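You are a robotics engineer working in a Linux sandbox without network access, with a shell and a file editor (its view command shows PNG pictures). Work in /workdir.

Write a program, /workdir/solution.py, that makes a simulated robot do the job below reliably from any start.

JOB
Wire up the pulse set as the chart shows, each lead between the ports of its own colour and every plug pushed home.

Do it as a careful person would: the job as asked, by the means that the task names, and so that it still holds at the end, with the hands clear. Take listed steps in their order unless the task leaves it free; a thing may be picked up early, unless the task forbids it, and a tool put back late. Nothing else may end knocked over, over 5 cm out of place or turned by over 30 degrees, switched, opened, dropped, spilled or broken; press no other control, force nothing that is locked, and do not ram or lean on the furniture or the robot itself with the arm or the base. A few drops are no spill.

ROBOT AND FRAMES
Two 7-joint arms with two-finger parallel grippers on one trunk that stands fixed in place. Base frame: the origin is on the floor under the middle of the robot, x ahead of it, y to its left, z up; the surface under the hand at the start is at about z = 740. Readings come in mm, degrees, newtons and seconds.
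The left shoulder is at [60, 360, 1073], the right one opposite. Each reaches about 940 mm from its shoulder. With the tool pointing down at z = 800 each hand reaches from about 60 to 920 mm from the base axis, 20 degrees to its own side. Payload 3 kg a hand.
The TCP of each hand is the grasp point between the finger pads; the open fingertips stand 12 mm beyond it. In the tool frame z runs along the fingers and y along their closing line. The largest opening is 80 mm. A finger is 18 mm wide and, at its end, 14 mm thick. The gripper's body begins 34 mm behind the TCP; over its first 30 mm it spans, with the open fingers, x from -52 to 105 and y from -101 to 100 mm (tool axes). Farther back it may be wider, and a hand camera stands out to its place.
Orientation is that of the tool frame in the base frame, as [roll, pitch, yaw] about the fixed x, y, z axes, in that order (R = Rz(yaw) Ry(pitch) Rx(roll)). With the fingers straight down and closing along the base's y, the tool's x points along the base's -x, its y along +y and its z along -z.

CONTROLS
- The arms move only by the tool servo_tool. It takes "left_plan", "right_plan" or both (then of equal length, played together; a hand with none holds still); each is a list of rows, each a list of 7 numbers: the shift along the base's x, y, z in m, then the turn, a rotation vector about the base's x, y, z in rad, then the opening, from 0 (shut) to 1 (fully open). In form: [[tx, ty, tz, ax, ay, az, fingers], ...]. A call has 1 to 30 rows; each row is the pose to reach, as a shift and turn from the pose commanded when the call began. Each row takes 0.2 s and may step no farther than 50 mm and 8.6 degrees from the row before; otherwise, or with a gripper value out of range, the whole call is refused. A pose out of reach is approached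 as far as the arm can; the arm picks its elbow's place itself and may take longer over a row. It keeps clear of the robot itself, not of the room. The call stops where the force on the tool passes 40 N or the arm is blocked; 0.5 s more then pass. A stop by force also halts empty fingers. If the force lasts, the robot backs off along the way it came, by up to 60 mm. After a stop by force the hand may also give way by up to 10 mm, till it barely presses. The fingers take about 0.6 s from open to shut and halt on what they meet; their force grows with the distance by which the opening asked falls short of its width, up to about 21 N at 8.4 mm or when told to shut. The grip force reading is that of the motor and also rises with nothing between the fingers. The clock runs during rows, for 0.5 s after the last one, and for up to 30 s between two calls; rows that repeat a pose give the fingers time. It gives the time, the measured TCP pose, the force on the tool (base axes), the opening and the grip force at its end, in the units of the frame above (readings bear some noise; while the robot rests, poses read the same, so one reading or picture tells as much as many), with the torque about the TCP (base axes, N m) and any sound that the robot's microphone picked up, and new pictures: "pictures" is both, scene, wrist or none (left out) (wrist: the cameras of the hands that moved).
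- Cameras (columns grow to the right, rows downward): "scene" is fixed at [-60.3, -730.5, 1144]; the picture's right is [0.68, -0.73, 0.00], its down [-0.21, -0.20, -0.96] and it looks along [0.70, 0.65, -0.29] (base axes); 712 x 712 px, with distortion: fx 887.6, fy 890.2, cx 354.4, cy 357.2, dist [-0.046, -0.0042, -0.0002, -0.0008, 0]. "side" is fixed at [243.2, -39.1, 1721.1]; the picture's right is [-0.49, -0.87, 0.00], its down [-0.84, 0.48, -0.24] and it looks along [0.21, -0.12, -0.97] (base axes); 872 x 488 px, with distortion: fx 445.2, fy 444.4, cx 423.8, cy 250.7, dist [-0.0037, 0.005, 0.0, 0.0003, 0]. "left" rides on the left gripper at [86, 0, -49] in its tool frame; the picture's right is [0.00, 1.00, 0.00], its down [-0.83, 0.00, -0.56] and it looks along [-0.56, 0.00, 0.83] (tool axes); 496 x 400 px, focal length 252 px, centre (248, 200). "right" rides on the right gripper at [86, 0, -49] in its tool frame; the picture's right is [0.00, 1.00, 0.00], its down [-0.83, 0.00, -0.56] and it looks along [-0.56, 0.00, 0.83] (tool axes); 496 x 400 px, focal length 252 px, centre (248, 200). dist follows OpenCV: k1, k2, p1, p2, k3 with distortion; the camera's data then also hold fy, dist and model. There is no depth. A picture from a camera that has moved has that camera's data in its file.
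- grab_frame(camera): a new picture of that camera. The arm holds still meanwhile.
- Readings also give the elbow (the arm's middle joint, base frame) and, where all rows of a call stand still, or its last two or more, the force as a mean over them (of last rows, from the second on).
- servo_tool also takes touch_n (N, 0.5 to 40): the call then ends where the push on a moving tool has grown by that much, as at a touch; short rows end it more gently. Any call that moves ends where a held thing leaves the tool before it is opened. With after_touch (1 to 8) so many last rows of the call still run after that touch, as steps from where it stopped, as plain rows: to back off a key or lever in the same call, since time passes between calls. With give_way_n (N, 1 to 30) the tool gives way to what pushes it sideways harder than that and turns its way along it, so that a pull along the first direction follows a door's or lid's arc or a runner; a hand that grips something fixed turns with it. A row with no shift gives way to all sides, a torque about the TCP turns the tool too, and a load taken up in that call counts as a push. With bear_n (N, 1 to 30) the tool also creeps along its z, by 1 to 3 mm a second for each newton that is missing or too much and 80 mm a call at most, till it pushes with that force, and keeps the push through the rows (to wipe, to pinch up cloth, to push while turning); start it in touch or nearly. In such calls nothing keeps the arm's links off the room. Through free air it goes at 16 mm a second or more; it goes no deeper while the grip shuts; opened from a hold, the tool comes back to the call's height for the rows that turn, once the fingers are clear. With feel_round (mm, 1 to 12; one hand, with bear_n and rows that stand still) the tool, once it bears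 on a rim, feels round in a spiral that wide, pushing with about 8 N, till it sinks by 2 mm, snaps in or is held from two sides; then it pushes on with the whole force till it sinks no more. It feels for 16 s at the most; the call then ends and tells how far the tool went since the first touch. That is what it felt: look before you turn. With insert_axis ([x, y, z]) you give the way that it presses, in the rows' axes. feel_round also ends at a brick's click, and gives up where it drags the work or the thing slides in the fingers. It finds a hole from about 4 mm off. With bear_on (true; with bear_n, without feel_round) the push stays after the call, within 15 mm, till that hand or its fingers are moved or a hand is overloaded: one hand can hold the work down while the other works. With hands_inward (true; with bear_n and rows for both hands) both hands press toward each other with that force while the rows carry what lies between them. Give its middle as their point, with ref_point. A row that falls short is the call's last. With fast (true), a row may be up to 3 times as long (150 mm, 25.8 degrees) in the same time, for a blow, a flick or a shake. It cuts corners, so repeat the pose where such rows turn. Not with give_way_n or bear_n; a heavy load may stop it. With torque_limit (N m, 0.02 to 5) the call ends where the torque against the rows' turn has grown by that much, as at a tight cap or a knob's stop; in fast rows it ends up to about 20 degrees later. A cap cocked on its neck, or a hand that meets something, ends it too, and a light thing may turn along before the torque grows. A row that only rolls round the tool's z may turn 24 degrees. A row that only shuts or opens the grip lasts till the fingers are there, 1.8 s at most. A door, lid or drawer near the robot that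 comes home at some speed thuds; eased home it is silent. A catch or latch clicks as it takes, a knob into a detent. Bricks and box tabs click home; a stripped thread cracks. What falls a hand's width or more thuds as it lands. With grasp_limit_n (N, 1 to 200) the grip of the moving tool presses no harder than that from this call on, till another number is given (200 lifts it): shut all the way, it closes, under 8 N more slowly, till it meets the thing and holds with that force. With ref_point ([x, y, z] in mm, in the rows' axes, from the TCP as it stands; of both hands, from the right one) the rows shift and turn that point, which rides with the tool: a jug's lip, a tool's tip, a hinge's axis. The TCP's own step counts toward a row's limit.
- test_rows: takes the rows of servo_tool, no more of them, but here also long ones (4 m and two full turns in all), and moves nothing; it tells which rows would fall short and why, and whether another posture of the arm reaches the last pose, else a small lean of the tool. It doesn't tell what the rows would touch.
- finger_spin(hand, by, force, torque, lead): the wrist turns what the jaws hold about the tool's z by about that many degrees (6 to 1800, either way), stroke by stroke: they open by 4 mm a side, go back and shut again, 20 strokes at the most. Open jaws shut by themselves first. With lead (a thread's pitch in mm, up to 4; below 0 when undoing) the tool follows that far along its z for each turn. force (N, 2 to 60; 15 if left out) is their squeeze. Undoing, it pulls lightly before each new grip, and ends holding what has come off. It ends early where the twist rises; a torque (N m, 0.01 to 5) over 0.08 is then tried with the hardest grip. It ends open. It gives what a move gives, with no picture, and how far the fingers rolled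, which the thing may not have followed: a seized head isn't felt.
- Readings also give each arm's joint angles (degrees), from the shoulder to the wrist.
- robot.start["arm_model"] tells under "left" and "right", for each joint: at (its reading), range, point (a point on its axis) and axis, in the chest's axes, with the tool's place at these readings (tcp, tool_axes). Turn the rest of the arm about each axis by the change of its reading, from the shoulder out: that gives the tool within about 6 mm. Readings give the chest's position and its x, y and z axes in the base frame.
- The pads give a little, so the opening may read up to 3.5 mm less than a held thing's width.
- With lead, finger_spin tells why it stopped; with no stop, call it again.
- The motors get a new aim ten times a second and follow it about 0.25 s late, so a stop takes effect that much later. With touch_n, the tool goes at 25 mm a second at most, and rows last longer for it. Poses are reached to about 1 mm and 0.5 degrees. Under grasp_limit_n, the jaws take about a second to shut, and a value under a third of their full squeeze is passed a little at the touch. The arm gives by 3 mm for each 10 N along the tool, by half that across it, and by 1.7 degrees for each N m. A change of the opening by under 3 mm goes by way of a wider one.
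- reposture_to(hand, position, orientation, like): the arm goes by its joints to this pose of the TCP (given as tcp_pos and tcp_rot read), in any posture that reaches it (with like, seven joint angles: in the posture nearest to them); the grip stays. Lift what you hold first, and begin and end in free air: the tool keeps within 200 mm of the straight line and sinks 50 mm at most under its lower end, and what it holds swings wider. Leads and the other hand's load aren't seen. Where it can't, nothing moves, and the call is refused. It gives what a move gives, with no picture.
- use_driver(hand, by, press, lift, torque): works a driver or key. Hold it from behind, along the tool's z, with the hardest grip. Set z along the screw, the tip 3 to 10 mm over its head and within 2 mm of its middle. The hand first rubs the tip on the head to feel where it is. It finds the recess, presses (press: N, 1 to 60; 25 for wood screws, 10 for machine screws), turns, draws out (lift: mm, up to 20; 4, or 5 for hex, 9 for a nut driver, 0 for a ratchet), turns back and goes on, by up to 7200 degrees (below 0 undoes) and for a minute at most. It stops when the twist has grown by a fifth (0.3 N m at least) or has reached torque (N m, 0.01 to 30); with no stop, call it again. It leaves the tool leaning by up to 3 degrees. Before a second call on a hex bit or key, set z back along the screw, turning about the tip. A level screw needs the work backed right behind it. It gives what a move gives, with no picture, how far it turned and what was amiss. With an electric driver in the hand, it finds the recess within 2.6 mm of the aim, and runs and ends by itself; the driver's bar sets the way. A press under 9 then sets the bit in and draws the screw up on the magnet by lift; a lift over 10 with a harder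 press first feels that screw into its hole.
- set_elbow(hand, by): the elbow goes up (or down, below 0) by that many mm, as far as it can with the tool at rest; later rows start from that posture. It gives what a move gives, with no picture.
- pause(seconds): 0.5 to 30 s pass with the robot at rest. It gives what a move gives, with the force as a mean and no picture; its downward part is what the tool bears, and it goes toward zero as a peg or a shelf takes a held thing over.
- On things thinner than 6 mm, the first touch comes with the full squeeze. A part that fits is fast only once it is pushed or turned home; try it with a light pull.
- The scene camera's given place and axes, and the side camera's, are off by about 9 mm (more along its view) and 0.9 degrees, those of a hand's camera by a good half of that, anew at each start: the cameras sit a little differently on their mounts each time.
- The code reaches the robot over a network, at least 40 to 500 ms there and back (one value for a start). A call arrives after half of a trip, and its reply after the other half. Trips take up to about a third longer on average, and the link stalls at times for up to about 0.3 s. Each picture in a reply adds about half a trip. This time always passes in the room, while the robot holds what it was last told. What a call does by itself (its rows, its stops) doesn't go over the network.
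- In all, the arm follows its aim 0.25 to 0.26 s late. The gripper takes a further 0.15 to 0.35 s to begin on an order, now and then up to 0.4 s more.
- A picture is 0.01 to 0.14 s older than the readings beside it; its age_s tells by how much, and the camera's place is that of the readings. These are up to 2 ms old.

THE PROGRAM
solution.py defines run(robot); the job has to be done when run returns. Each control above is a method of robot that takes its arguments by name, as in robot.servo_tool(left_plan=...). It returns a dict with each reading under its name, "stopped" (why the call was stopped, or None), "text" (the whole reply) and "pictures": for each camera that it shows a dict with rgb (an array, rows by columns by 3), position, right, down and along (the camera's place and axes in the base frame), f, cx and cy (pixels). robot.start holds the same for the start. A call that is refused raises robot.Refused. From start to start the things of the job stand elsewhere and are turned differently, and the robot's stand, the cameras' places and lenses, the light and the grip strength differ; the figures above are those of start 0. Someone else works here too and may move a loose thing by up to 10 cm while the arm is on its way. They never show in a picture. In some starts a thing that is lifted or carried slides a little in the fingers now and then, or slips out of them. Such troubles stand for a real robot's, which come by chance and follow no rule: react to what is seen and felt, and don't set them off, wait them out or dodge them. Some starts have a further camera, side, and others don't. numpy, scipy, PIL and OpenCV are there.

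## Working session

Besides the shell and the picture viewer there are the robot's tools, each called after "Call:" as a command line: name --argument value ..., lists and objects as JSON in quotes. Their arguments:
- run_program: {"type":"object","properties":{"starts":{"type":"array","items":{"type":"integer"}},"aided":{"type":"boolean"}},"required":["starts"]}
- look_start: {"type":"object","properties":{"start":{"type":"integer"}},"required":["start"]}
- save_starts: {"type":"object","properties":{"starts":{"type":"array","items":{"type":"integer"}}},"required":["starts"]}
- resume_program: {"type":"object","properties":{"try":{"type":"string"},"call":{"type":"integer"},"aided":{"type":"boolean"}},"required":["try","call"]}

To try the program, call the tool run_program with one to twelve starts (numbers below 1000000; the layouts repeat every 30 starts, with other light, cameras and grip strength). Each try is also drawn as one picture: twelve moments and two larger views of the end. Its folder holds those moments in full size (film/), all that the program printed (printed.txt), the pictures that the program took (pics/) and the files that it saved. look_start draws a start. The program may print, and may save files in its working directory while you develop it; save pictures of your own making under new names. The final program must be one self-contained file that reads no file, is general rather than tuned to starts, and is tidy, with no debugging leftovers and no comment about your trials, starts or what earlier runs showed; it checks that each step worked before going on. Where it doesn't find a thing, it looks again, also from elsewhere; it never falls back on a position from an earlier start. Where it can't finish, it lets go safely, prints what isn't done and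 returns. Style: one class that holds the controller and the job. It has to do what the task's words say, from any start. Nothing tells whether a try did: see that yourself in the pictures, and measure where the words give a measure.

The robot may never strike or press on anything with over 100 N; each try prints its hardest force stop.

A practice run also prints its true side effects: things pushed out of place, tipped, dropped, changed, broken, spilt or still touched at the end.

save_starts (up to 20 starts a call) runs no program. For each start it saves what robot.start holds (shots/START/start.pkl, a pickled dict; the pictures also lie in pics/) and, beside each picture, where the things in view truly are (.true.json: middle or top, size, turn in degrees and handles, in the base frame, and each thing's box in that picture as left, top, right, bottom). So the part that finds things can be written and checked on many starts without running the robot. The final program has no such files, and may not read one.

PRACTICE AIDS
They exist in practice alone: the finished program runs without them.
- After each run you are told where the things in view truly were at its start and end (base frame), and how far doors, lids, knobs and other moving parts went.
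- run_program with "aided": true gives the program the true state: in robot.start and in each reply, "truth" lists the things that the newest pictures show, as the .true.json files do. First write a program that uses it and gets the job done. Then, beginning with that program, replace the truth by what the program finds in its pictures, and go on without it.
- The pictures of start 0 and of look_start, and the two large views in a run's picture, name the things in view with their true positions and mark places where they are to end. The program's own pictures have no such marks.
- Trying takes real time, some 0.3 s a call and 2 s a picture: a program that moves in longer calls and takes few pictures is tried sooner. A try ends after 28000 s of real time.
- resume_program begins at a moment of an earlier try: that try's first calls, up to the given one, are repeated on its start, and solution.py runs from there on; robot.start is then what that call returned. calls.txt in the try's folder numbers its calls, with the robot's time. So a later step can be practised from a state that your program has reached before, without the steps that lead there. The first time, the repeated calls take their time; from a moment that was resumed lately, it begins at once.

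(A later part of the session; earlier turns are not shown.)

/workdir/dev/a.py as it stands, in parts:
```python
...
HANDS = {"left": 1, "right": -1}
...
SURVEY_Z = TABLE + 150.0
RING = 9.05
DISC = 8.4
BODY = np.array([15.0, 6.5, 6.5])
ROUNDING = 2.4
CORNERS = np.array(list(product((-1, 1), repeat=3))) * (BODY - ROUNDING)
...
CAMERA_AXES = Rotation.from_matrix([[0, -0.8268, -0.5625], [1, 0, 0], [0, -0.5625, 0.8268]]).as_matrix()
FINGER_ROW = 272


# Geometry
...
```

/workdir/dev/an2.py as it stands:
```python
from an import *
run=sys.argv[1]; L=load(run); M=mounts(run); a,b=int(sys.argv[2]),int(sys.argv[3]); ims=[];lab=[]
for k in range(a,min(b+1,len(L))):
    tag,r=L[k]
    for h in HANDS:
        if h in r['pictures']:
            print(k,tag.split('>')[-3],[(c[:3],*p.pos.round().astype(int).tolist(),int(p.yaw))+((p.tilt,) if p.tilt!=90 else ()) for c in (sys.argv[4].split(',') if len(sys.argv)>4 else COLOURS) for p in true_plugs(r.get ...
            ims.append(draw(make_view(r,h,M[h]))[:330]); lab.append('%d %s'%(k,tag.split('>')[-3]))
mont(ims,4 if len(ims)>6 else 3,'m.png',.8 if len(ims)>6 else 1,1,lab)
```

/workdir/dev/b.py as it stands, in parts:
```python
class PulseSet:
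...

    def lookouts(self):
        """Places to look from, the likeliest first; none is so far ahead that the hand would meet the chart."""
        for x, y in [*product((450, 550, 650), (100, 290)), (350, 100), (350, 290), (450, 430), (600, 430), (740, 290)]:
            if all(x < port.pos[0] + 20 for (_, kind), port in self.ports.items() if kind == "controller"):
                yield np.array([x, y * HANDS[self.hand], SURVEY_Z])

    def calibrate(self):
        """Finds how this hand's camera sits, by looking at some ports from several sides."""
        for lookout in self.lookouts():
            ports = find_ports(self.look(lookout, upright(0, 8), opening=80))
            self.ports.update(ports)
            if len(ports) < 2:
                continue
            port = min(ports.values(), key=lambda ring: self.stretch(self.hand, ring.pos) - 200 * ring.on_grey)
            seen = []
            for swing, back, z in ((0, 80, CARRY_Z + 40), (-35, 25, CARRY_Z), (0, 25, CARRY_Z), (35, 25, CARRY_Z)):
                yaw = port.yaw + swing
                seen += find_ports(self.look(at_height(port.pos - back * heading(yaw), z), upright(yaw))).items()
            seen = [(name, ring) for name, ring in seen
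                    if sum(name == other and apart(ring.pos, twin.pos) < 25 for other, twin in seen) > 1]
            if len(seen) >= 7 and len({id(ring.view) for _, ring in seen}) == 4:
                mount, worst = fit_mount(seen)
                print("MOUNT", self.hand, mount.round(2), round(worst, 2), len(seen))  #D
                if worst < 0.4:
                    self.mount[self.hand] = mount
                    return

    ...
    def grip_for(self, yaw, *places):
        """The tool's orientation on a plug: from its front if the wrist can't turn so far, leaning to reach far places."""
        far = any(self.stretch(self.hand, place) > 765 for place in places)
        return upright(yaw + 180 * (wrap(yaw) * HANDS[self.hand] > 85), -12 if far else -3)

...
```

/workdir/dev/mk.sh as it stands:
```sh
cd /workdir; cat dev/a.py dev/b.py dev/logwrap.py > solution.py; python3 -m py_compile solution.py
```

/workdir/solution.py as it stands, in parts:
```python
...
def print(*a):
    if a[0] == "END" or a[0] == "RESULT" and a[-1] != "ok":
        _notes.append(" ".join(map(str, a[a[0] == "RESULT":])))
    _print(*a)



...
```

Call:
run_program --starts '[4,8,9,10,11,12,13,14]' --aided true

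```text
start 4: the program crashed; ended at 104 s after 19 calls; force stops 0; side effects: none; picture: runs/023_start4/film.png
truly, at the start (base frame, mm): black lead middle [363.0, 151.0, 743.0]; black plug middle [453.0, 101.0, 746.0], turned -92.0 degrees; black plug middle [457.0, 194.0, 746.0], turned -92.0 degrees; blue lead middle [317.0, 129.0, 743.0]; blue plug middle [495.0, 57.0, 746.0], turned -79.0 degrees; blue plug middle [421.0, 292.0, 746.0], turned -72.0 degrees; orange lead middle [313.0, -101.0, 743.0]; orange plug middle [473.0, 4.0, 746.0], turned -94.0 degrees; orange plug middle [446.0, -242.0, 746.0], turned -97.0 degrees; green lead middle [299.0, 23.0, 745.0]; green plug middle [391.0, 71.0, 746.0], turned -92.0 degrees; green plug middle [396.0, -23.0, 746.0], turned -90.0 degrees; blue palm pad middle [615.0, 302.0, 770.0], turned -90.0 degrees; battery pack middle [589.0, 196.0, 763.0], turned -80.0 degrees; yellow peg middle [320.0, 441.0, 761.0], turned 90.0 degrees; tone speaker middle [618.0, -136.0, 765.0], turned -94.0 degrees
truly, at the end (base frame, mm): black lead middle [363.0, 151.0, 743.0]; black plug middle [453.0, 101.0, 746.0], turned -92.0 degrees; black plug middle [457.0, 194.0, 746.0], turned -92.0 degrees; blue lead middle [317.0, 129.0, 743.0]; blue plug middle [495.0, 57.0, 746.0], turned -79.0 degrees; blue plug middle [421.0, 292.0, 746.0], turned -72.0 degrees; orange lead middle [313.0, -101.0, 743.0]; orange plug middle [473.0, 4.0, 746.0], turned -94.0 degrees; orange plug middle [446.0, -242.0, 746.0], turned -97.0 degrees; green lead middle [299.0, 23.0, 745.0]; green plug middle [391.0, 71.0, 746.0], turned -92.0 degrees; green plug middle [396.0, -23.0, 746.0], turned -90.0 degrees; battery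 pack middle [589.0, 196.0, 763.0], turned -80.0 degrees; blue palm pad middle [615.0, 302.0, 770.0], turned -90.0 degrees; yellow peg middle [320.0, 441.0, 761.0], turned 90.0 degrees; pulse controller middle [602.0, 23.0, 765.0], turned -93.0 degrees
                                                                                                                                                                                                                                                                                                                                                                                                                                                                                                                                                                                                                                                                                                                                                                                                                                                                                                                                                                                                                                                                                                                                                                                                                                                                                                                                                                                                                                                                                            

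Traceback (most recent call last):
  File "solution.py", line 888, in run
    _plain_run(logged)
    ~~~~~~~~~~^^^^^^^^
  File "solution.py", line 843, in run
    PulseSet(robot).run()
    ~~~~~~~~~~~~~~~~~~~^^
  File "solution.py", line 832, in run
    self.wire_up()
    ~~~~~~~~~~~~^^
  File "solution.py", line 826, in wire_up
    self.connect(*pair)
    ~~~~~~~~~~~~^^^^^^^
  File "solution.py", line 775, in connect
    if not self.pick(plug, port):
           ~~~~~~~~~^^^^^^^^^^^^
  File "solution.py", line 606, in pick
    if self.room(plug.pos + plug.rot @ GRIP, plug.yaw) < 2:
       ~~~~~~~~~^^^^^^^^^^^^^^^^^^^^^^^^^^^^^^^^^^^^^^
  File "solution.py", line 589, in room
    gaps.append(np.maximum(-depth, np.abs(aside) - FACE[name[1]]))
                                                   ^^^^
NameError: name 'FACE' is not defined

start 8: the program crashed; ended at 82 s after 18 calls; force stops 0; side effects: none; picture: runs/023_start8/film.png
truly, at the start (base frame, mm): black lead middle [434.0, 152.0, 743.0]; black plug middle [520.0, 95.0, 746.0], turned -97.0 degrees; black plug middle [531.0, 188.0, 746.0], turned -97.0 degrees; blue lead middle [324.0, 130.0, 743.0]; blue plug middle [464.0, -4.0, 746.0], turned -92.0 degrees; blue plug middle [480.0, 244.0, 746.0], turned -94.0 degrees; orange lead middle [371.0, -76.0, 742.0]; orange plug middle [560.0, -34.0, 746.0], turned -118.0 degrees; orange plug middle [444.0, -254.0, 746.0], turned -118.0 degrees; green lead middle [440.0, -162.0, 743.0]; green plug middle [520.0, -93.0, 746.0], turned -76.0 degrees; green plug middle [543.0, -183.0, 746.0], turned -76.0 degrees; orange palm pad middle [660.0, -289.0, 770.0], turned -96.0 degrees; tone speaker middle [659.0, -179.0, 765.0], turned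 -98.0 degrees; blue palm pad middle [667.0, 266.0, 770.0], turned -85.0 degrees; battery pack middle [675.0, 144.0, 763.0], turned -87.0 degrees
truly, at the end (base frame, mm): black lead middle [434.0, 152.0, 743.0]; black plug middle [520.0, 95.0, 746.0], turned -97.0 degrees; black plug middle [531.0, 188.0, 746.0], turned -97.0 degrees; blue lead middle [324.0, 130.0, 743.0]; blue plug middle [464.0, -4.0, 746.0], turned -92.0 degrees; blue plug middle [480.0, 244.0, 746.0], turned -94.0 degrees; orange lead middle [371.0, -76.0, 742.0]; orange plug middle [560.0, -34.0, 746.0], turned -118.0 degrees; orange plug middle [444.0, -254.0, 746.0], turned -118.0 degrees; green lead middle [440.0, -162.0, 743.0]; green plug middle [520.0, -93.0, 746.0], turned -76.0 degrees; green plug middle [543.0, -183.0, 746.0], turned -76.0 degrees; battery pack middle [675.0, 144.0, 763.0], turned -87.0 degrees; blue palm pad middle [667.0, 266.0, 770.0], turned -85.0 degrees; pulse controller middle [672.0, -13.0, 765.0], turned -88.0 degrees; yellow peg middle [370.0, 391.0, 761.0], turned 90.0 degrees
                                                                                                                                                                                                                                                                                                                                                                                                                                                                                                                                                                                                                                                                                                                                                                                                                                                                                                                                                                                                                                                                                                                                                                                                                                                                                                                                      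                                                                                                                                                      

Traceback (most recent call last):
  File "solution.py", line 888, in run
    _plain_run(logged)
    ~~~~~~~~~~^^^^^^^^
  File "solution.py", line 843, in run
    PulseSet(robot).run()
    ~~~~~~~~~~~~~~~~~~~^^
  File "solution.py", line 832, in run
    self.wire_up()
    ~~~~~~~~~~~~^^
  File "solution.py", line 826, in wire_up
    self.connect(*pair)
    ~~~~~~~~~~~~^^^^^^^
  File "solution.py", line 775, in connect
    if not self.pick(plug, port):
           ~~~~~~~~~^^^^^^^^^^^^
  File "solution.py", line 606, in pick
    if self.room(plug.pos + plug.rot @ GRIP, plug.yaw) < 2:
       ~~~~~~~~~^^^^^^^^^^^^^^^^^^^^^^^^^^^^^^^^^^^^^^
  File "solution.py", line 589, in room
    gaps.append(np.maximum(-depth, np.abs(aside) - FACE[name[1]]))
                                                   ^^^^
NameError: name 'FACE' is not defined

start 9: the program crashed; ended at 91 s after 19 calls; force stops 0; side effects: none; picture: runs/023_start9/film.png
truly, at the start (base frame, mm): black lead middle [391.0, -38.0, 744.0]; black plug middle [492.0, -59.0, 746.0], turned -75.0 degrees; black plug middle [467.0, 31.0, 746.0], turned -75.0 degrees; blue lead middle [414.0, 76.0, 742.0]; blue plug middle [576.0, -28.0, 746.0], turned -83.0 degrees; blue plug middle [545.0, 219.0, 746.0], turned -83.0 degrees; orange lead middle [368.0, -291.0, 742.0]; orange plug middle [509.0, -159.0, 746.0], turned -87.0 degrees; orange plug middle [522.0, -408.0, 746.0], turned -87.0 degrees; green lead middle [443.0, -280.0, 743.0]; green plug middle [517.0, -205.0, 746.0], turned -70.0 degrees; green plug middle [548.0, -292.0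, 746.0], turned -70.0 degrees; battery pack middle [686.0, 40.0, 763.0], turned -90.0 degrees; blue palm pad middle [664.0, 162.0, 770.0], turned -79.0 degrees; pulse controller middle [687.0, -121.0, 765.0], turned -87.0 degrees; wiring chart middle [906.0, -91.0, 873.0], turned -98.0 degrees
truly, at the end (base frame, mm): black lead middle [391.0, -38.0, 744.0]; black plug middle [492.0, -59.0, 746.0], turned -75.0 degrees; black plug middle [467.0, 31.0, 746.0], turned -75.0 degrees; blue lead middle [414.0, 76.0, 742.0]; blue plug middle [576.0, -28.0, 746.0], turned -83.0 degrees; blue plug middle [545.0, 219.0, 746.0], turned -83.0 degrees; orange lead middle [368.0, -291.0, 742.0]; orange plug middle [509.0, -159.0, 746.0], turned -87.0 degrees; orange plug middle [522.0, -408.0, 746.0], turned -87.0 degrees; green lead middle [443.0, -280.0, 743.0]; green plug middle [517.0, -205.0, 746.0], turned -70.0 degrees; green plug middle [548.0, -292.0, 746.0], turned -70.0 degrees; blue palm pad middle [664.0, 162.0, 770.0], turned -79.0 degrees; yellow peg middle [370.0, 291.0, 761.0], turned 90.0 degrees; battery pack middle [686.0, 40.0, 763.0], turned -90.0 degrees; blue peg middle [330.0, 291.0, 761.0], turned 90.0 degrees
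                                                                                                                                                                                                                                                                                                                                                                                                                                                                                                                                                                                                                                                                                                                                                                                                                                                                                                                                                                                                                                                                                                                                                                                                                                                                                                                                                                                                                                                                                            

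Traceback (most recent call last):
  File "solution.py", line 888, in run
    _plain_run(logged)
    ~~~~~~~~~~^^^^^^^^
  File "solution.py", line 843, in run
    PulseSet(robot).run()
    ~~~~~~~~~~~~~~~~~~~^^
  File "solution.py", line 832, in run
    self.wire_up()
    ~~~~~~~~~~~~^^
  File "solution.py", line 826, in wire_up
    self.connect(*pair)
    ~~~~~~~~~~~~^^^^^^^
  File "solution.py", line 775, in connect
    if not self.pick(plug, port):
           ~~~~~~~~~^^^^^^^^^^^^
  File "solution.py", line 606, in pick
    if self.room(plug.pos + plug.rot @ GRIP, plug.yaw) < 2:
       ~~~~~~~~~^^^^^^^^^^^^^^^^^^^^^^^^^^^^^^^^^^^^^^
  File "solution.py", line 589, in room
    gaps.append(np.maximum(-depth, np.abs(aside) - FACE[name[1]]))
                                                   ^^^^
NameError: name 'FACE' is not defined

start 10: the program crashed; ended at 81 s after 18 calls; force stops 0; side effects: none; picture: runs/023_start10/film.png
truly, at the start (base frame, mm): black lead middle [379.0, 47.0, 743.0]; black plug middle [482.0, 41.0, 746.0], turned -67.0 degrees; black plug middle [446.0, 126.0, 746.0], turned -67.0 degrees; blue lead middle [316.0, 45.0, 743.0]; blue plug middle [495.0, -29.0, 747.0], turned -74.0 degrees; blue plug middle [421.0, 208.0, 746.0], turned -73.0 degrees; orange lead middle [301.0, -125.0, 744.0]; orange plug middle [492.0, -81.0, 746.0], turned -112.0 degrees; orange plug middle [378.0, -302.0, 747.0], turned -120.0 degrees; green lead middle [349.0, -237.0, 743.0]; green plug middle [429.0, -168.0, 746.0], turned -75.0 degrees; green plug middle [453.0, -258.0, 746.0], turned -75.0 degrees; orange palm pad middle [625.0, -348.0, 770.0], turned -106.0 degrees; tone speaker middle [626.0, -229.0, 765.0],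 turned -92.0 degrees; blue palm pad middle [618.0, 202.0, 770.0], turned -92.0 degrees; battery pack middle [624.0, 96.0, 763.0], turned -83.0 degrees
truly, at the end (base frame, mm): black lead middle [379.0, 47.0, 743.0]; black plug middle [482.0, 41.0, 746.0], turned -67.0 degrees; black plug middle [446.0, 126.0, 746.0], turned -67.0 degrees; blue lead middle [316.0, 45.0, 743.0]; blue plug middle [495.0, -29.0, 747.0], turned -74.0 degrees; blue plug middle [421.0, 208.0, 746.0], turned -73.0 degrees; orange lead middle [301.0, -125.0, 744.0]; orange plug middle [492.0, -81.0, 746.0], turned -112.0 degrees; orange plug middle [378.0, -302.0, 747.0], turned -120.0 degrees; green lead middle [349.0, -237.0, 743.0]; green plug middle [429.0, -168.0, 746.0], turned -75.0 degrees; green plug middle [453.0, -258.0, 746.0], turned -75.0 degrees; blue palm pad middle [618.0, 202.0, 770.0], turned -92.0 degrees; yellow peg middle [320.0, 341.0, 761.0], turned 90.0 degrees; battery pack middle [624.0, 96.0, 763.0], turned -83.0 degrees; blue peg middle [280.0, 341.0, 761.0], turned 90.0 degrees
                                                                                                                                                                                                                                                                                                                                                                                                                                                                                                                                                                                                                                                                                                                                                                                                                                                                                                                                                                                                                                                                                                                                                                                                                                                                                                                                         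                                                                                                                                                   

Traceback (most recent call last):
  File "solution.py", line 888, in run
    _plain_run(logged)
    ~~~~~~~~~~^^^^^^^^
  File "solution.py", line 843, in run
    PulseSet(robot).run()
    ~~~~~~~~~~~~~~~~~~~^^
  File "solution.py", line 832, in run
    self.wire_up()
    ~~~~~~~~~~~~^^
  File "solution.py", line 826, in wire_up
    self.connect(*pair)
    ~~~~~~~~~~~~^^^^^^^
  File "solution.py", line 775, in connect
    if not self.pick(plug, port):
           ~~~~~~~~~^^^^^^^^^^^^
  File "solution.py", line 606, in pick
    if self.room(plug.pos + plug.rot @ GRIP, plug.yaw) < 2:
       ~~~~~~~~~^^^^^^^^^^^^^^^^^^^^^^^^^^^^^^^^^^^^^^
  File "solution.py", line 589, in room
    gaps.append(np.maximum(-depth, np.abs(aside) - FACE[name[1]]))
                                                   ^^^^
NameError: name 'FACE' is not defined

start 11: the program crashed; ended at 131 s after 29 calls; force stops 0; side effects: none; picture: runs/023_start11/film.png
truly, at the start (base frame, mm): black lead middle [493.0, 51.0, 743.0]; black plug middle [595.0, 36.0, 746.0], turned -71.0 degrees; black plug middle [565.0, 124.0, 746.0], turned -71.0 degrees; blue lead middle [382.0, 54.0, 742.0]; blue plug middle [555.0, -33.0, 746.0], turned -77.0 degrees; blue plug middle [498.0, 209.0, 746.0], turned -77.0 degrees; orange lead middle [373.0, -264.0, 742.0]; orange plug middle [455.0, -89.0, 746.0], turned -65.0 degrees; orange plug middle [559.0, -315.0, 746.0], turned -65.0 degrees; green lead middle [470.0, -160.0, 743.0]; green plug middle [573.0, -136.0, 746.0], turned -103.0 degrees; green plug middle [552.0, -227.0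, 746.0], turned -103.0 degrees; battery pack middle [724.0, 102.0, 763.0], turned -87.0 degrees; blue palm pad middle [764.0, 226.0, 770.0], turned -76.0 degrees; tone speaker middle [714.0, -216.0, 765.0], turned -93.0 degrees; orange palm pad middle [725.0, -350.0, 770.0], turned -97.0 degrees
truly, at the end (base frame, mm): black lead middle [493.0, 51.0, 743.0]; black plug middle [595.0, 36.0, 746.0], turned -71.0 degrees; black plug middle [565.0, 124.0, 746.0], turned -71.0 degrees; blue lead middle [382.0, 54.0, 742.0]; blue plug middle [555.0, -33.0, 746.0], turned -77.0 degrees; blue plug middle [498.0, 209.0, 746.0], turned -77.0 degrees; orange lead middle [373.0, -264.0, 742.0]; orange plug middle [455.0, -89.0, 746.0], turned -65.0 degrees; orange plug middle [559.0, -315.0, 746.0], turned -65.0 degrees; green lead middle [470.0, -160.0, 743.0]; green plug middle [573.0, -136.0, 746.0], turned -103.0 degrees; green plug middle [552.0, -227.0, 746.0], turned -103.0 degrees; battery pack middle [724.0, 102.0, 763.0], turned -87.0 degrees; yellow peg middle [420.0, 341.0, 761.0], turned 90.0 degrees; blue palm pad middle [764.0, 226.0, 770.0], turned -76.0 degrees; blue peg middle [380.0, 341.0, 761.0], turned 90.0 degrees
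                                                                                                                                                                                                                                                                                                                                                                                                                                                                                                                                                                                                                                                                                                                                                                                                                                                                                                                                                                                                                                                                                                                                                                                                                                                                                                                                                                                                                                                                                            

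Traceback (most recent call last):
  File "solution.py", line 888, in run
    _plain_run(logged)
    ~~~~~~~~~~^^^^^^^^
  File "solution.py", line 843, in run
    PulseSet(robot).run()
    ~~~~~~~~~~~~~~~~~~~^^
  File "solution.py", line 832, in run
    self.wire_up()
    ~~~~~~~~~~~~^^
  File "solution.py", line 826, in wire_up
    self.connect(*pair)
    ~~~~~~~~~~~~^^^^^^^
  File "solution.py", line 775, in connect
    if not self.pick(plug, port):
           ~~~~~~~~~^^^^^^^^^^^^
  File "solution.py", line 606, in pick
    if self.room(plug.pos + plug.rot @ GRIP, plug.yaw) < 2:
       ~~~~~~~~~^^^^^^^^^^^^^^^^^^^^^^^^^^^^^^^^^^^^^^
  File "solution.py", line 589, in room
    gaps.append(np.maximum(-depth, np.abs(aside) - FACE[name[1]]))
                                                   ^^^^
NameError: name 'FACE' is not defined

start 12: the program crashed; ended at 144 s after 27 calls; force stops 0; side effects: none; picture: runs/023_start12/film.png
truly, at the start (base frame, mm): black lead middle [526.0, 155.0, 743.0]; black plug middle [610.0, 95.0, 746.0], turned -99.0 degrees; black plug middle [624.0, 187.0, 746.0], turned -99.0 degrees; blue lead middle [457.0, 119.0, 742.0]; blue plug middle [602.0, -8.0, 746.0], turned -91.0 degrees; blue plug middle [608.0, 241.0, 746.0], turned -91.0 degrees; orange lead middle [464.0, -165.0, 742.0]; orange plug middle [611.0, -40.0, 746.0], turned -90.0 degrees; orange plug middle [612.0, -289.0, 746.0], turned -90.0 degrees; green lead middle [525.0, -155.0, 743.0]; green plug middle [629.0, -141.0, 746.0], turned -108.0 degrees; green plug middle [600.0, -229.0, 746.0], turned -108.0 degrees; yellow peg middle [470.0, 391.0, 761.0], turned 90.0 degrees; blue palm pad middle [763.0, 278.0, 770.0], turned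 -52.0 degrees; white peg middle [470.0, 427.0, 761.0], turned 90.0 degrees; blue peg middle [430.0, 391.0, 761.0], turned 90.0 degrees
truly, at the end (base frame, mm): black lead middle [526.0, 155.0, 743.0]; black plug middle [610.0, 95.0, 746.0], turned -99.0 degrees; black plug middle [624.0, 187.0, 746.0], turned -99.0 degrees; blue lead middle [457.0, 119.0, 742.0]; blue plug middle [602.0, -8.0, 746.0], turned -91.0 degrees; blue plug middle [608.0, 241.0, 746.0], turned -91.0 degrees; orange lead middle [464.0, -165.0, 742.0]; orange plug middle [611.0, -40.0, 746.0], turned -90.0 degrees; orange plug middle [612.0, -289.0, 746.0], turned -90.0 degrees; green lead middle [525.0, -155.0, 743.0]; green plug middle [629.0, -141.0, 746.0], turned -108.0 degrees; green plug middle [600.0, -229.0, 746.0], turned -108.0 degrees; battery pack middle [749.0, 134.0, 763.0], turned -87.0 degrees; pulse controller middle [737.0, -22.0, 765.0], turned -91.0 degrees; blue palm pad middle [763.0, 278.0, 770.0], turned -52.0 degrees; yellow peg middle [470.0, 391.0, 761.0], turned 90.0 degrees
                                                                                                                                                                                                                                                                                                                                                                                                                                                                                                                                                                                                                                                                                                                                                                                                                                                                                                                                                                                                                                                                                                                                                                                                                                                                                                                                              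                                                                                                                                              

Traceback (most recent call last):
  File "solution.py", line 888, in run
    _plain_run(logged)
    ~~~~~~~~~~^^^^^^^^
  File "solution.py", line 843, in run
    PulseSet(robot).run()
    ~~~~~~~~~~~~~~~~~~~^^
  File "solution.py", line 832, in run
    self.wire_up()
    ~~~~~~~~~~~~^^
  File "solution.py", line 826, in wire_up
    self.connect(*pair)
    ~~~~~~~~~~~~^^^^^^^
  File "solution.py", line 775, in connect
    if not self.pick(plug, port):
           ~~~~~~~~~^^^^^^^^^^^^
  File "solution.py", line 606, in pick
    if self.room(plug.pos + plug.rot @ GRIP, plug.yaw) < 2:
       ~~~~~~~~~^^^^^^^^^^^^^^^^^^^^^^^^^^^^^^^^^^^^^^
  File "solution.py", line 589, in room
    gaps.append(np.maximum(-depth, np.abs(aside) - FACE[name[1]]))
                                                   ^^^^
NameError: name 'FACE' is not defined

start 13: the program crashed; ended at 164 s after 29 calls; force stops 0; side effects: none; picture: runs/023_start13/film.png
truly, at the start (base frame, mm): black lead middle [498.0, 109.0, 743.0]; black plug middle [591.0, 64.0, 746.0], turned -89.0 degrees; black plug middle [589.0, 157.0, 746.0], turned -89.0 degrees; blue lead middle [444.0, 157.0, 742.0]; blue plug middle [579.0, 18.0, 746.0], turned -96.0 degrees; blue plug middle [605.0, 266.0, 746.0], turned -96.0 degrees; orange lead middle [371.0, -118.0, 742.0]; orange plug middle [550.0, -45.0, 746.0], turned -108.0 degrees; orange plug middle [474.0, -282.0, 746.0], turned -108.0 degrees; green lead middle [503.0, -99.0, 743.0]; green plug middle [608.0, -112.0, 746.0], turned -123.0 degrees; green plug middle [557.0, -190.0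, 746.0], turned -123.0 degrees; blue palm pad middle [720.0, 247.0, 770.0], turned -85.0 degrees; battery pack middle [709.0, 136.0, 763.0], turned -86.0 degrees; bear body middle [608.0, 454.0, 754.0], turned -82.0 degrees; yellow peg middle [420.0, 391.0, 761.0], turned 90.0 degrees
truly, at the end (base frame, mm): black lead middle [498.0, 109.0, 743.0]; black plug middle [591.0, 64.0, 746.0], turned -89.0 degrees; black plug middle [589.0, 157.0, 746.0], turned -89.0 degrees; blue lead middle [444.0, 157.0, 742.0]; blue plug middle [579.0, 18.0, 746.0], turned -96.0 degrees; blue plug middle [605.0, 266.0, 746.0], turned -96.0 degrees; orange lead middle [371.0, -118.0, 742.0]; orange plug middle [550.0, -45.0, 746.0], turned -108.0 degrees; orange plug middle [474.0, -282.0, 746.0], turned -108.0 degrees; green lead middle [503.0, -99.0, 743.0]; green plug middle [608.0, -112.0, 746.0], turned -123.0 degrees; green plug middle [557.0, -190.0, 746.0], turned -123.0 degrees; battery pack middle [709.0, 136.0, 763.0], turned -86.0 degrees; blue palm pad middle [720.0, 247.0, 770.0], turned -85.0 degrees; yellow peg middle [420.0, 391.0, 761.0], turned 90.0 degrees; bear body middle [608.0, 454.0, 754.0], turned -82.0 degrees
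                                                                                                                                                                                                                                                                                                                                                                                                                                                                                                                                                                                                                                                                                                                                                                                                                                                                                                                                                                                                                                                                                                                                                                                                                                                                                                                                                                                                                                                                                            

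Traceback (most recent call last):
  File "solution.py", line 888, in run
    _plain_run(logged)
    ~~~~~~~~~~^^^^^^^^
  File "solution.py", line 843, in run
    PulseSet(robot).run()
    ~~~~~~~~~~~~~~~~~~~^^
  File "solution.py", line 832, in run
    self.wire_up()
    ~~~~~~~~~~~~^^
  File "solution.py", line 826, in wire_up
    self.connect(*pair)
    ~~~~~~~~~~~~^^^^^^^
  File "solution.py", line 775, in connect
    if not self.pick(plug, port):
           ~~~~~~~~~^^^^^^^^^^^^
  File "solution.py", line 606, in pick
    if self.room(plug.pos + plug.rot @ GRIP, plug.yaw) < 2:
       ~~~~~~~~~^^^^^^^^^^^^^^^^^^^^^^^^^^^^^^^^^^^^^^
  File "solution.py", line 589, in room
    gaps.append(np.maximum(-depth, np.abs(aside) - FACE[name[1]]))
                                                   ^^^^
NameError: name 'FACE' is not defined

start 14: the program crashed; ended at 92 s after 19 calls; force stops 0; side effects: none; picture: runs/023_start14/film.png
truly, at the start (base frame, mm): black lead middle [486.0, 131.0, 743.0]; black plug middle [586.0, 103.0, 746.0], turned -79.0 degrees; black plug middle [568.0, 194.0, 746.0], turned -79.0 degrees; blue lead middle [412.0, 163.0, 742.0]; blue plug middle [570.0, 51.0, 746.0], turned -85.0 degrees; blue plug middle [550.0, 299.0, 746.0], turned -85.0 degrees; orange lead middle [440.0, -141.0, 742.0]; orange plug middle [578.0, -6.0, 746.0], turned -86.0 degrees; orange plug middle [596.0, -254.0, 746.0], turned -86.0 degrees; green lead middle [442.0, -67.0, 743.0]; green plug middle [545.0, -47.0, 746.0], turned -105.0 degrees; green plug middle [521.0, -137.0, 746.0], turned -105.0 degrees; blue palm pad middle [695.0, 295.0, 770.0], turned -95.0 degrees; battery pack middle [695.0, 179.0, 763.0], turned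 -80.0 degrees; tone speaker middle [695.0, -132.0, 765.0], turned -90.0 degrees; orange palm pad middle [716.0, -237.0, 770.0], turned -80.0 degrees
truly, at the end (base frame, mm): black lead middle [486.0, 131.0, 743.0]; black plug middle [586.0, 103.0, 746.0], turned -79.0 degrees; black plug middle [568.0, 194.0, 746.0], turned -79.0 degrees; blue lead middle [412.0, 163.0, 742.0]; blue plug middle [570.0, 51.0, 746.0], turned -85.0 degrees; blue plug middle [550.0, 299.0, 746.0], turned -85.0 degrees; orange lead middle [440.0, -141.0, 742.0]; orange plug middle [578.0, -6.0, 746.0], turned -86.0 degrees; orange plug middle [596.0, -254.0, 746.0], turned -86.0 degrees; green lead middle [442.0, -67.0, 743.0]; green plug middle [545.0, -47.0, 746.0], turned -105.0 degrees; green plug middle [521.0, -137.0, 746.0], turned -105.0 degrees; battery pack middle [695.0, 179.0, 763.0], turned -80.0 degrees; blue palm pad middle [695.0, 295.0, 770.0], turned -95.0 degrees; yellow peg middle [420.0, 441.0, 761.0], turned 90.0 degrees; pulse controller middle [701.0, 18.0, 765.0], turned -93.0 degrees
                                                                                                                                                                                                                                                                                                                                                                                                                                                                                                                                                                                                                                                                                                                                                                                                                                                                                                                                                                                                                                                                                                                                                                                                                                                                                                                                   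                                                                                                                                                         

Traceback (most recent call last):
  File "solution.py", line 888, in run
    _plain_run(logged)
    ~~~~~~~~~~^^^^^^^^
  File "solution.py", line 843, in run
    PulseSet(robot).run()
    ~~~~~~~~~~~~~~~~~~~^^
  File "solution.py", line 832, in run
    self.wire_up()
    ~~~~~~~~~~~~^^
  File "solution.py", line 826, in wire_up
    self.connect(*pair)
    ~~~~~~~~~~~~^^^^^^^
  File "solution.py", line 775, in connect
    if not self.pick(plug, port):
           ~~~~~~~~~^^^^^^^^^^^^
  File "solution.py", line 606, in pick
    if self.room(plug.pos + plug.rot @ GRIP, plug.yaw) < 2:
       ~~~~~~~~~^^^^^^^^^^^^^^^^^^^^^^^^^^^^^^^^^^^^^^
  File "solution.py", line 589, in room
    gaps.append(np.maximum(-depth, np.abs(aside) - FACE[name[1]]))
                                                   ^^^^
NameError: name 'FACE' is not defined
```

```bash
cd /workdir/dev; python3 - <<'E'
s=open('a.py').read()
s=s.replace("DISC = 8.4\n",'DISC = 8.4\nFACE = {"box": 41.0, "controller": 24.0}\n')
s=s.replace("FINGER_ROW = 272\n","FINGER_ROW = 272\nGIVE = np.array([0.2, 0.2, 0.3])\n")
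open('a.py','w').write(s)
E
cat > lint.py <<'E'
import sys,dis,builtins,types,re
src=open(sys.argv[1]).read(); code=compile(src,'s','exec'); G={}; exec(code,G)
def walk(c):
    for i in dis.get_instructions(c):
        if i.opname=='LOAD_GLOBAL' and i.argval not in G and not hasattr(builtins,i.argval): print('UNDEFINED',i.argval,c.co_name)
    for k in c.co_consts:
        if isinstance(k,types.CodeType): walk(k)
walk(code)
known=set(re.findall(r'self\.(\w+) =',src))|set(re.findall(r'def (\w+)\(self',src))|{'log','start','Refused','_r'}
for n in set(re.findall(r'self\.(\w+)',src))-known: print('NO ATTR',n)
for n in set(re.findall(r'^\s*def (\w+)',src,re.M))|set(re.findall(r'^([A-Z_]+) =',src,re.M)):
    if len(re.findall(r'\b'+n+r'\b',src))<2 and not n.startswith('__'): print('UNUSED',n)
for k,l in enumerate(src.split('\n')):
    if len(l)>120 and not l.endswith('#D') and 'print(' not in l and 'extra' not in l: print('LONG',k+1,len(l))
E
echo 'python3 dev/lint.py solution.py' >> mk.sh; sh mk.sh; for s in 11 12 13; do grep -E '^(STOCK|MOUNT)' ../runs/023_start$s/printed.txt | cut -c1-330 | sed -n '1,2p;$p'; done
```

```text
LONG 581 123
MOUNT right [ 0.86  1.98 -5.81 -0.73 -0.13  0.16] 0.17 16
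STOCK {'blu': [(554, -33, 14, 0.65)], 'ora': [(452, -90, 24, 0.52)], 'gre': [(571, -136, -14, 0.61), (548, -227, -14, 0.58)]} 4
STOCK {'bla': [(596, 36, 19, 0.59), (565, 125, 20, 0.58)], 'blu': [(496, 209, 14, 0.71), (554, -33, 14, 0.63)], 'ora': [(453, -90, 24, 0.51), (556, -317, 24, 0.46)], 'gre': [(550, -226, -13, 0.67), (572, -135, -13, 0.65)]} 8
MOUNT right [ 6.06 -2.62 -6.97 -0.44  0.18  0.02] 0.18 15
STOCK {} 3
STOCK {'bla': [(625, 186, -9, 0.78), (611, 95, -8, 0.47)], 'blu': [(601, -8, 0, 0.73), (606, 240, -1, 0.72)], 'ora': [(610, -41, -1, 0.65), (610, -289, -1, 0.53)], 'gre': [(598, -228, -18, 0.68), (628, -139, -18, 0.66)]} 8
MOUNT right [-0.54 -0.63 -1.88 -0.12 -0.21 -0.46] 0.17 14
STOCK {'bla': [(548, 52, -14, 0.32)], 'ora': [(473, -281, -18, 0.77), (549, -43, -17, 0.69)], 'gre': [(556, -187, -33, 0.68)]} 3
STOCK {'bla': [(590, 157, 0, 0.77), (591, 65, 2, 0.64), (299, -12, 103, 0.38), (248, 434, -96, 0.35), (221, 116, 112, 0.31)], 'blu': [(577, 19, -6, 0.75), (603, 266, -5, 0.62)], 'ora': [(472, -282, -18, 0.76)], 'gre': [(555, -188, -33, 0.71), (607, -110, -33, 0.71)]} 7
```

```bash
cd /workdir/dev; for s in 11 12 13; do echo $s; grep -E '^(STOCK|MOUNT)|search' ../runs/023_start$s/printed.txt | sed -E 's/ F .*//; s/.*search>look>move [0-9.]+//; s/\[-?1[78][0-9]\.[0-9], .*//; s/[ ]//g' | cut -c1-230 | tr '\n' ' ' | sed -E 's/ ([lr]\[)/\n\1/g' | head -15; echo; done; python3 an2.py 023_start13 8 15 orange >/dev/null
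```

```text
11
MOUNTright[0.861.98-5.81-0.73-0.130.16]0.1716
r[450.0,-98.8,889.7] STOCK{'blu':[(554,-33,14,0.65)],'ora':[(452,-90,24,0.52)],'gre':[(571,-136,-14,0.61),(548,-227,-14,0.58)]}4
r[450.8,-291.1,890.3] STOCK{'blu':[(554,-33,14,0.65)],'ora':[(454,-90,24,0.6),(558,-317,25,0.54)],'gre':[(551,-226,-13,0.64),(571,-136,-14,0.61)]}4
r[549.2,-100.5,888.6] STOCK{'bla':[(596,36,19,0.59)],'blu':[(554,-33,13,0.67)],'ora':[(558,-317,25,0.54),(453,-90,24,0.51)],'gre':[(549,-226,-13,0.64),(571,-136,-14,0.59)]}4
r[550.0,-289.6,891.9] STOCK{'bla':[(596,36,19,0.59)],'blu':[(554,-33,13,0.67)],'ora':[(453,-90,24,0.51),(556,-317,24,0.46)],'gre':[(550,-226,-13,0.67),(572,-135,-13,0.65)]}6 MOUNTleft[-0.07-0.2-2.27-0.270.21-0.09]0.1616
l[450.9,99.7,888.4] STOCK{'bla':[(596,36,19,0.59),(565,125,20,0.58)],'blu':[(496,209,14,0.71),(554,-33,14,0.63)],'ora':[(453,-90,24,0.51),(556,-317,24,0.46)],'gre':[(550,-226,-13,0.67),(572,-135,-13,0.65)]}8 
12
MOUNTright[6.06-2.62-6.97-0.440.180.02]0.1815
r[450.2,-98.9,889.1] STOCK{}3
r[449.7,-290.4,891.8] STOCK{}3
r[549.3,-100.8,889.2] STOCK{'bla':[(611,96,-9,0.74)],'blu':[(601,-7,-1,0.67)],'ora':[(609,-290,0,0.6),(609,-39,-1,0.54)],'gre':[(597,-229,-18,0.57),(627,-140,-18,0.56)]}3
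r[551.1,-291.5,889.9] STOCK{'bla':[(611,96,-9,0.74)],'blu':[(601,-7,-1,0.67)],'ora':[(609,-39,-1,0.54),(610,-289,-1,0.53)],'gre':[(598,-228,-18,0.68),(628,-139,-18,0.66)]}4 MOUNTleft[-2.366.27-3.35-0.08-0.150.3]0.1817
l[448.5,100.3,889.4] STOCK{'bla':[(611,96,-9,0.74)],'blu':[(601,-7,-1,0.67)],'ora':[(609,-39,-1,0.54),(610,-289,-1,0.53)],'gre':[(598,-228,-18,0.68),(628,-139,-18,0.66)]}7
l[450.8,289.7,890.0] STOCK{'bla':[(611,96,-9,0.74)],'blu':[(601,-7,-1,0.67)],'ora':[(609,-39,-1,0.54),(610,-289,-1,0.53)],'gre':[(598,-228,-18,0.68),(628,-139,-18,0.66)]}7
l[549.0,99.1,890.2] STOCK{'bla':[(624,187,-9,0.75),(610,95,-9,0.64)],'blu':[(606,241,-1,0.71),(601,-8,-1,0.71)],'ora':[(610,-40,-1,0.66),(610,-289,-1,0.53)],'gre':[(598,-228,-18,0.68),(628,-139,-18,0.66)]}7
l[549.3,289.9,889.3] STOCK{'bla':[(624,187,-8,0.71),(611,96,-9,0.68)],'blu':[(601,-8,-1,0.71),(605,241,-1,0.69)],'ora':[(610,-40,-1,0.66),(610,-289,-1,0.53)],'gre':[(598,-228,-18,0.68),(628,-139,-18,0.66)]}7
l[652.1,101.0,890.2] STOCK{'bla':[(625,186,-9,0.78),(611,95,-8,0.47)],'blu':[(601,-8,0,0.73),(606,240,-1,0.72)],'ora':[(610,-41,-1,0.65),(610,-289,-1,0.53)],'gre':[(598,-228,-18,0.68),(628,-139,-18,0.66)]}8 
13
MOUNTright[-0.54-0.63-1.88-0.12-0.21-0.46]0.1714
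r[449.9,-98.9,889.9] STOCK{'bla':[(548,52,-14,0.32)],'ora':[(473,-281,-18,0.77),(549,-43,-17,0.69)],'gre':[(556,-187,-33,0.68)]}3
r[450.3,-290.3,890.8] STOCK{'bla':[(548,52,-14,0.32)],'ora':[(549,-43,-17,0.69),(472,-281,-18,0.65)],'gre':[(556,-188,-32,0.67)]}3
r[549.9,-100.5,889.1] STOCK{'bla':[(591,64,1,0.83)],'blu':[(577,19,-5,0.74)],'ora':[(549,-44,-17,0.73),(472,-281,-18,0.65)],'gre':[(556,-189,-33,0.68),(607,-110,-31,0.57)]}3
r[548.7,-290.7,890.4] STOCK{'bla':[(591,64,1,0.83)],'blu':[(577,19,-5,0.74)],'ora':[(472,-282,-18,0.76),(549,-44,-17,0.73)],'gre':[(555,-188,-33,0.71),(607,-110,-33,0.71)]}4 MOUNTleft[11.882.61-6.230.55-0.50.29]0.2114
l[450.4,99.9,890.5] STOCK{'bla':[(591,64,1,0.83)],'blu':[(577,19,-5,0.74)],'ora':[(472,-282,-18,0.76),(549,-44,-17,0.73)],'gre':[(555,-188,-33,0.71),(607,-110,-33,0.71)]}6
l[449.1,289.8,891.9] STOCK{'bla':[(591,64,1,0.83),(561,158,-1,0.32)],'blu':[(577,19,-5,0.74)],'ora':[(472,-282,-18,0.76),(549,-44,-17,0.73)],'gre':[(555,-188,-33,0.71),(607,-110,-33,0.71)]}6
l[549.9,99.5,887.0] STOCK{'bla':[(590,157,0,0.7),(590,63,-3,0.43)],'blu':[(577,19,-6,0.75),(603,266,-6,0.71)],'ora':[(472,-282,-18,0.76)],'gre':[(555,-188,-33,0.71),(607,-110,-33,0.71)]}6
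l[551.3,290.5,891.2] STOCK{'bla':[(590,157,0,0.77),(591,65,2,0.64)],'blu':[(577,19,-6,0.75),(603,266,-5,0.62)],'ora':[(472,-282,-18,0.76)],'gre':[(555,-188,-33,0.71),(607,-110,-33,0.71)]}7
l[349.1,100.2,889.3] STOCK{'bla':[(590,157,0,0.77),(591,65,2,0.64),(299,-12,103,0.38),(221,116,112,0.31)],'blu':[(577,19,-6,0.75),(603,266,-5,0.62)],'ora':[(472,-282,-18,0.76)],'gre':[(555,-188,-33,0.71),(607,-110,-33,0.71)]}7
l[350.5,289.6,886.9] STOCK{'bla':[(590,157,0,0.77),(591,65,2,0.64),(299,-12,103,0.38),(248,434,-96,0.35),(221,116,112,0.31)],'blu':[(577,19,-6,0.75),(603,266,-5,0.62)],'ora':[(472,-282,-18,0.76)],'gre':[(555,-188,-33,0.71),(607,-110,-33,0.71)]}7
l[451.6,429.3,893.2] STOCK{'bla':[(590,157,0,0.77),(591,65,2,0.64),(299,-12,103,0.38),(248,434,-96,0.35),(221,116,112,0.31)],'blu':[(577,19,-6,0.75),(603,266,-5,0.62)],'ora':[(472,-282,-18,0.76)],'gre':[(555,-188,-33,0.71),(607,-110,-33,0.71)]}7 
```

View /workdir/dev/m.png

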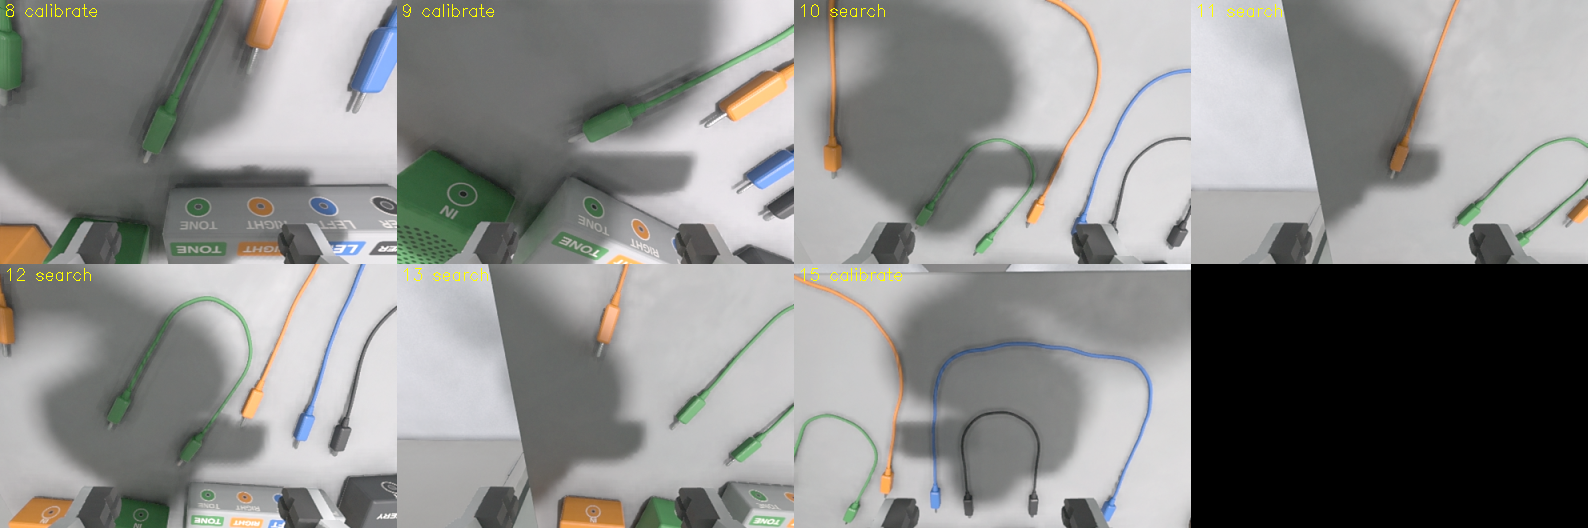

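```bash
cd /workdir/dev; python3 - <<'E'
s=open('b.py').read()
a=s.index('    def lookouts('); b=s.index('    def calibrate(')
s=s[:a]+'''    def lookouts(self):
        """Places to look from, the likeliest first; none is so far ahead that the hand would meet the chart."""
        for x, y in product((450, 530, 610, 690, 370), (100, 290)):
            if not self.ports:
                yield np.array([x, y * HANDS[self.hand], SURVEY_Z])
        for beyond, y in [*product((-35, -130, 20), (100, 290)), *product((-70, 0, -200), (-20, 195, 400))]:
            if self.ports:
                row = np.median([port.pos[0] for port in self.ports.values()])
                yield np.array([row + beyond, y * HANDS[self.hand], SURVEY_Z])

'''+s[b:]
s=s.replace('''"""The tool's orientation on a plug: from its front if the wrist can't turn so far, leaning to reach far places."""''','''"""The tool's orientation on a plug: reversed if the wrist can't turn so far, leaning to reach far places."""''')
open('b.py','w').write(s)
E
sh mk.sh
```

```text
(no output)
```

Call:
run_program --starts '[4,13]' --aided true

```text
start 4: the program ran to its end; ended at 803 s after 278 calls; force stops 0; side effects: none; picture: runs/024_start4/film.png
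truly, at the start (base frame, mm): black lead middle [363.0, 151.0, 743.0]; black plug middle [453.0, 101.0, 746.0], turned -92.0 degrees; black plug middle [457.0, 194.0, 746.0], turned -92.0 degrees; blue lead middle [317.0, 129.0, 743.0]; blue plug middle [495.0, 57.0, 746.0], turned -79.0 degrees; blue plug middle [421.0, 292.0, 746.0], turned -72.0 degrees; orange lead middle [313.0, -101.0, 743.0]; orange plug middle [473.0, 4.0, 746.0], turned -94.0 degrees; orange plug middle [446.0, -242.0, 746.0], turned -97.0 degrees; green lead middle [299.0, 23.0, 745.0]; green plug middle [391.0, 71.0, 746.0], turned -92.0 degrees; green plug middle [396.0, -23.0, 746.0], turned -90.0 degrees; blue palm pad middle [615.0, 302.0, 770.0], turned -90.0 degrees; battery pack middle [589.0, 196.0, 763.0], turned -80.0 degrees; yellow peg middle [320.0, 441.0, 761.0], turned 90.0 degrees; tone speaker middle [618.0, -136.0, 765.0], turned -94.0 degrees
truly, at the end (base frame, mm): black lead middle [435.0, 126.0, 753.0]; black plug middle [538.0, 91.0, 766.0], turned -91.0 degrees; black plug middle [512.0, 185.0, 766.0], turned -83.0 degrees; blue lead middle [395.0, 154.0, 749.0]; blue plug middle [537.0, 45.0, 766.0], turned -91.0 degrees; blue plug middle [537.0, 302.0, 766.0], turned -90.0 degrees; orange lead middle [414.0, -104.0, 749.0]; orange plug middle [539.0, -1.0, 766.0], turned -91.0 degrees; orange plug middle [575.0, -249.0, 766.0], turned -95.0 degrees; green lead middle [455.0, -93.0, 753.0]; green plug middle [537.0, -47.0, 766.0], turned -91.0 degrees; green plug middle [559.0, -133.0, 766.0], turned -93.0 degrees; bear arm middle [393.0, 500.0, 748.0], turned -86.0 degrees; white peg middle [320.0, 477.0, 761.0], turned 90.0 degrees; red peg middle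 [320.0, 513.0, 761.0], turned 90.0 degrees; yellow peg middle [320.0, 441.0, 761.0], turned 90.0 degrees
                                                                                                                                                                                                                                                                                                                                                                                                                                                                                                                                                                                                                                                                                                                                                                                                                                                                                                                                                                                                                                                                                                                                                                                                                                                                                                                                                                                                                                                                                                                                                                                                                                                                                                                                                                                                                                                                                                                                                                                                                                                                                                                                                                                                                                                                                                                                                                  
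('blue', 'controller') the plug was hemmed in; ('black', 'controller') the plug was hemmed in; ('blue', 'controller') something lay on the plug or beside it; ('black', 'controller') the plug is not where it was seen; END 8 4

start 13: the program ran to its end; ended at 633 s after 225 calls; force stops 0; side effects: none; picture: runs/024_start13/film.png
truly, at the start (base frame, mm): black lead middle [498.0, 109.0, 743.0]; black plug middle [591.0, 64.0, 746.0], turned -89.0 degrees; black plug middle [589.0, 157.0, 746.0], turned -89.0 degrees; blue lead middle [444.0, 157.0, 742.0]; blue plug middle [579.0, 18.0, 746.0], turned -96.0 degrees; blue plug middle [605.0, 266.0, 746.0], turned -96.0 degrees; orange lead middle [371.0, -118.0, 742.0]; orange plug middle [550.0, -45.0, 746.0], turned -108.0 degrees; orange plug middle [474.0, -282.0, 746.0], turned -108.0 degrees; green lead middle [503.0, -99.0, 743.0]; green plug middle [608.0, -112.0, 746.0], turned -123.0 degrees; green plug middle [557.0, -190.0, 746.0], turned -123.0 degrees; blue palm pad middle [720.0, 247.0, 770.0], turned -85.0 degrees; battery pack middle [709.0, 136.0, 763.0], turned -86.0 degrees; bear body middle [608.0, 454.0, 754.0], turned -82.0 degrees; yellow peg middle [420.0, 391.0, 761.0], turned 90.0 degrees
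truly, at the end (base frame, mm): black lead middle [554.0, 84.0, 753.0]; black plug middle [657.0, 49.0, 766.0], turned -94.0 degrees; black plug middle [633.0, 132.0, 766.0], turned -86.0 degrees; blue lead middle [500.0, 133.0, 749.0]; blue plug middle [656.0, 3.0, 766.0], turned -95.0 degrees; blue plug middle [642.0, 241.0, 766.0], turned -85.0 degrees; orange lead middle [518.0, -162.0, 748.0]; orange plug middle [652.0, -43.0, 766.0], turned -95.0 degrees; orange plug middle [679.0, -294.0, 766.0], turned -96.0 degrees; green lead middle [573.0, -132.0, 753.0]; green plug middle [648.0, -88.0, 766.0], turned -95.0 degrees; green plug middle [683.0, -176.0, 766.0], turned -103.0 degrees; red peg middle [420.0, 463.0, 761.0], turned 90.0 degrees; purple peg middle [420.0, 499.0, 761.0], turned 90.0 degrees; pink peg middle [380.0, 463.0, 761.0], turned 90.0 degrees; green peg middle [380.0, 499.0, 761.0], turned 90.0 degrees
                                                                                                                                                                                                                                                                                                                                                                                                                                                                                                                                                                                                                                                                                                                                                                                                                                                                                                                                                                                                                                                                                                                                                                                                                                                                                                                                                                                                                                                                                                              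                                                                                                                                                                                                                                                                                                                                                                                                                                                                                                                                                                                                                                                                                                                                                                                                                                                                                                                                                                                                                                                                             
END 8 0
```

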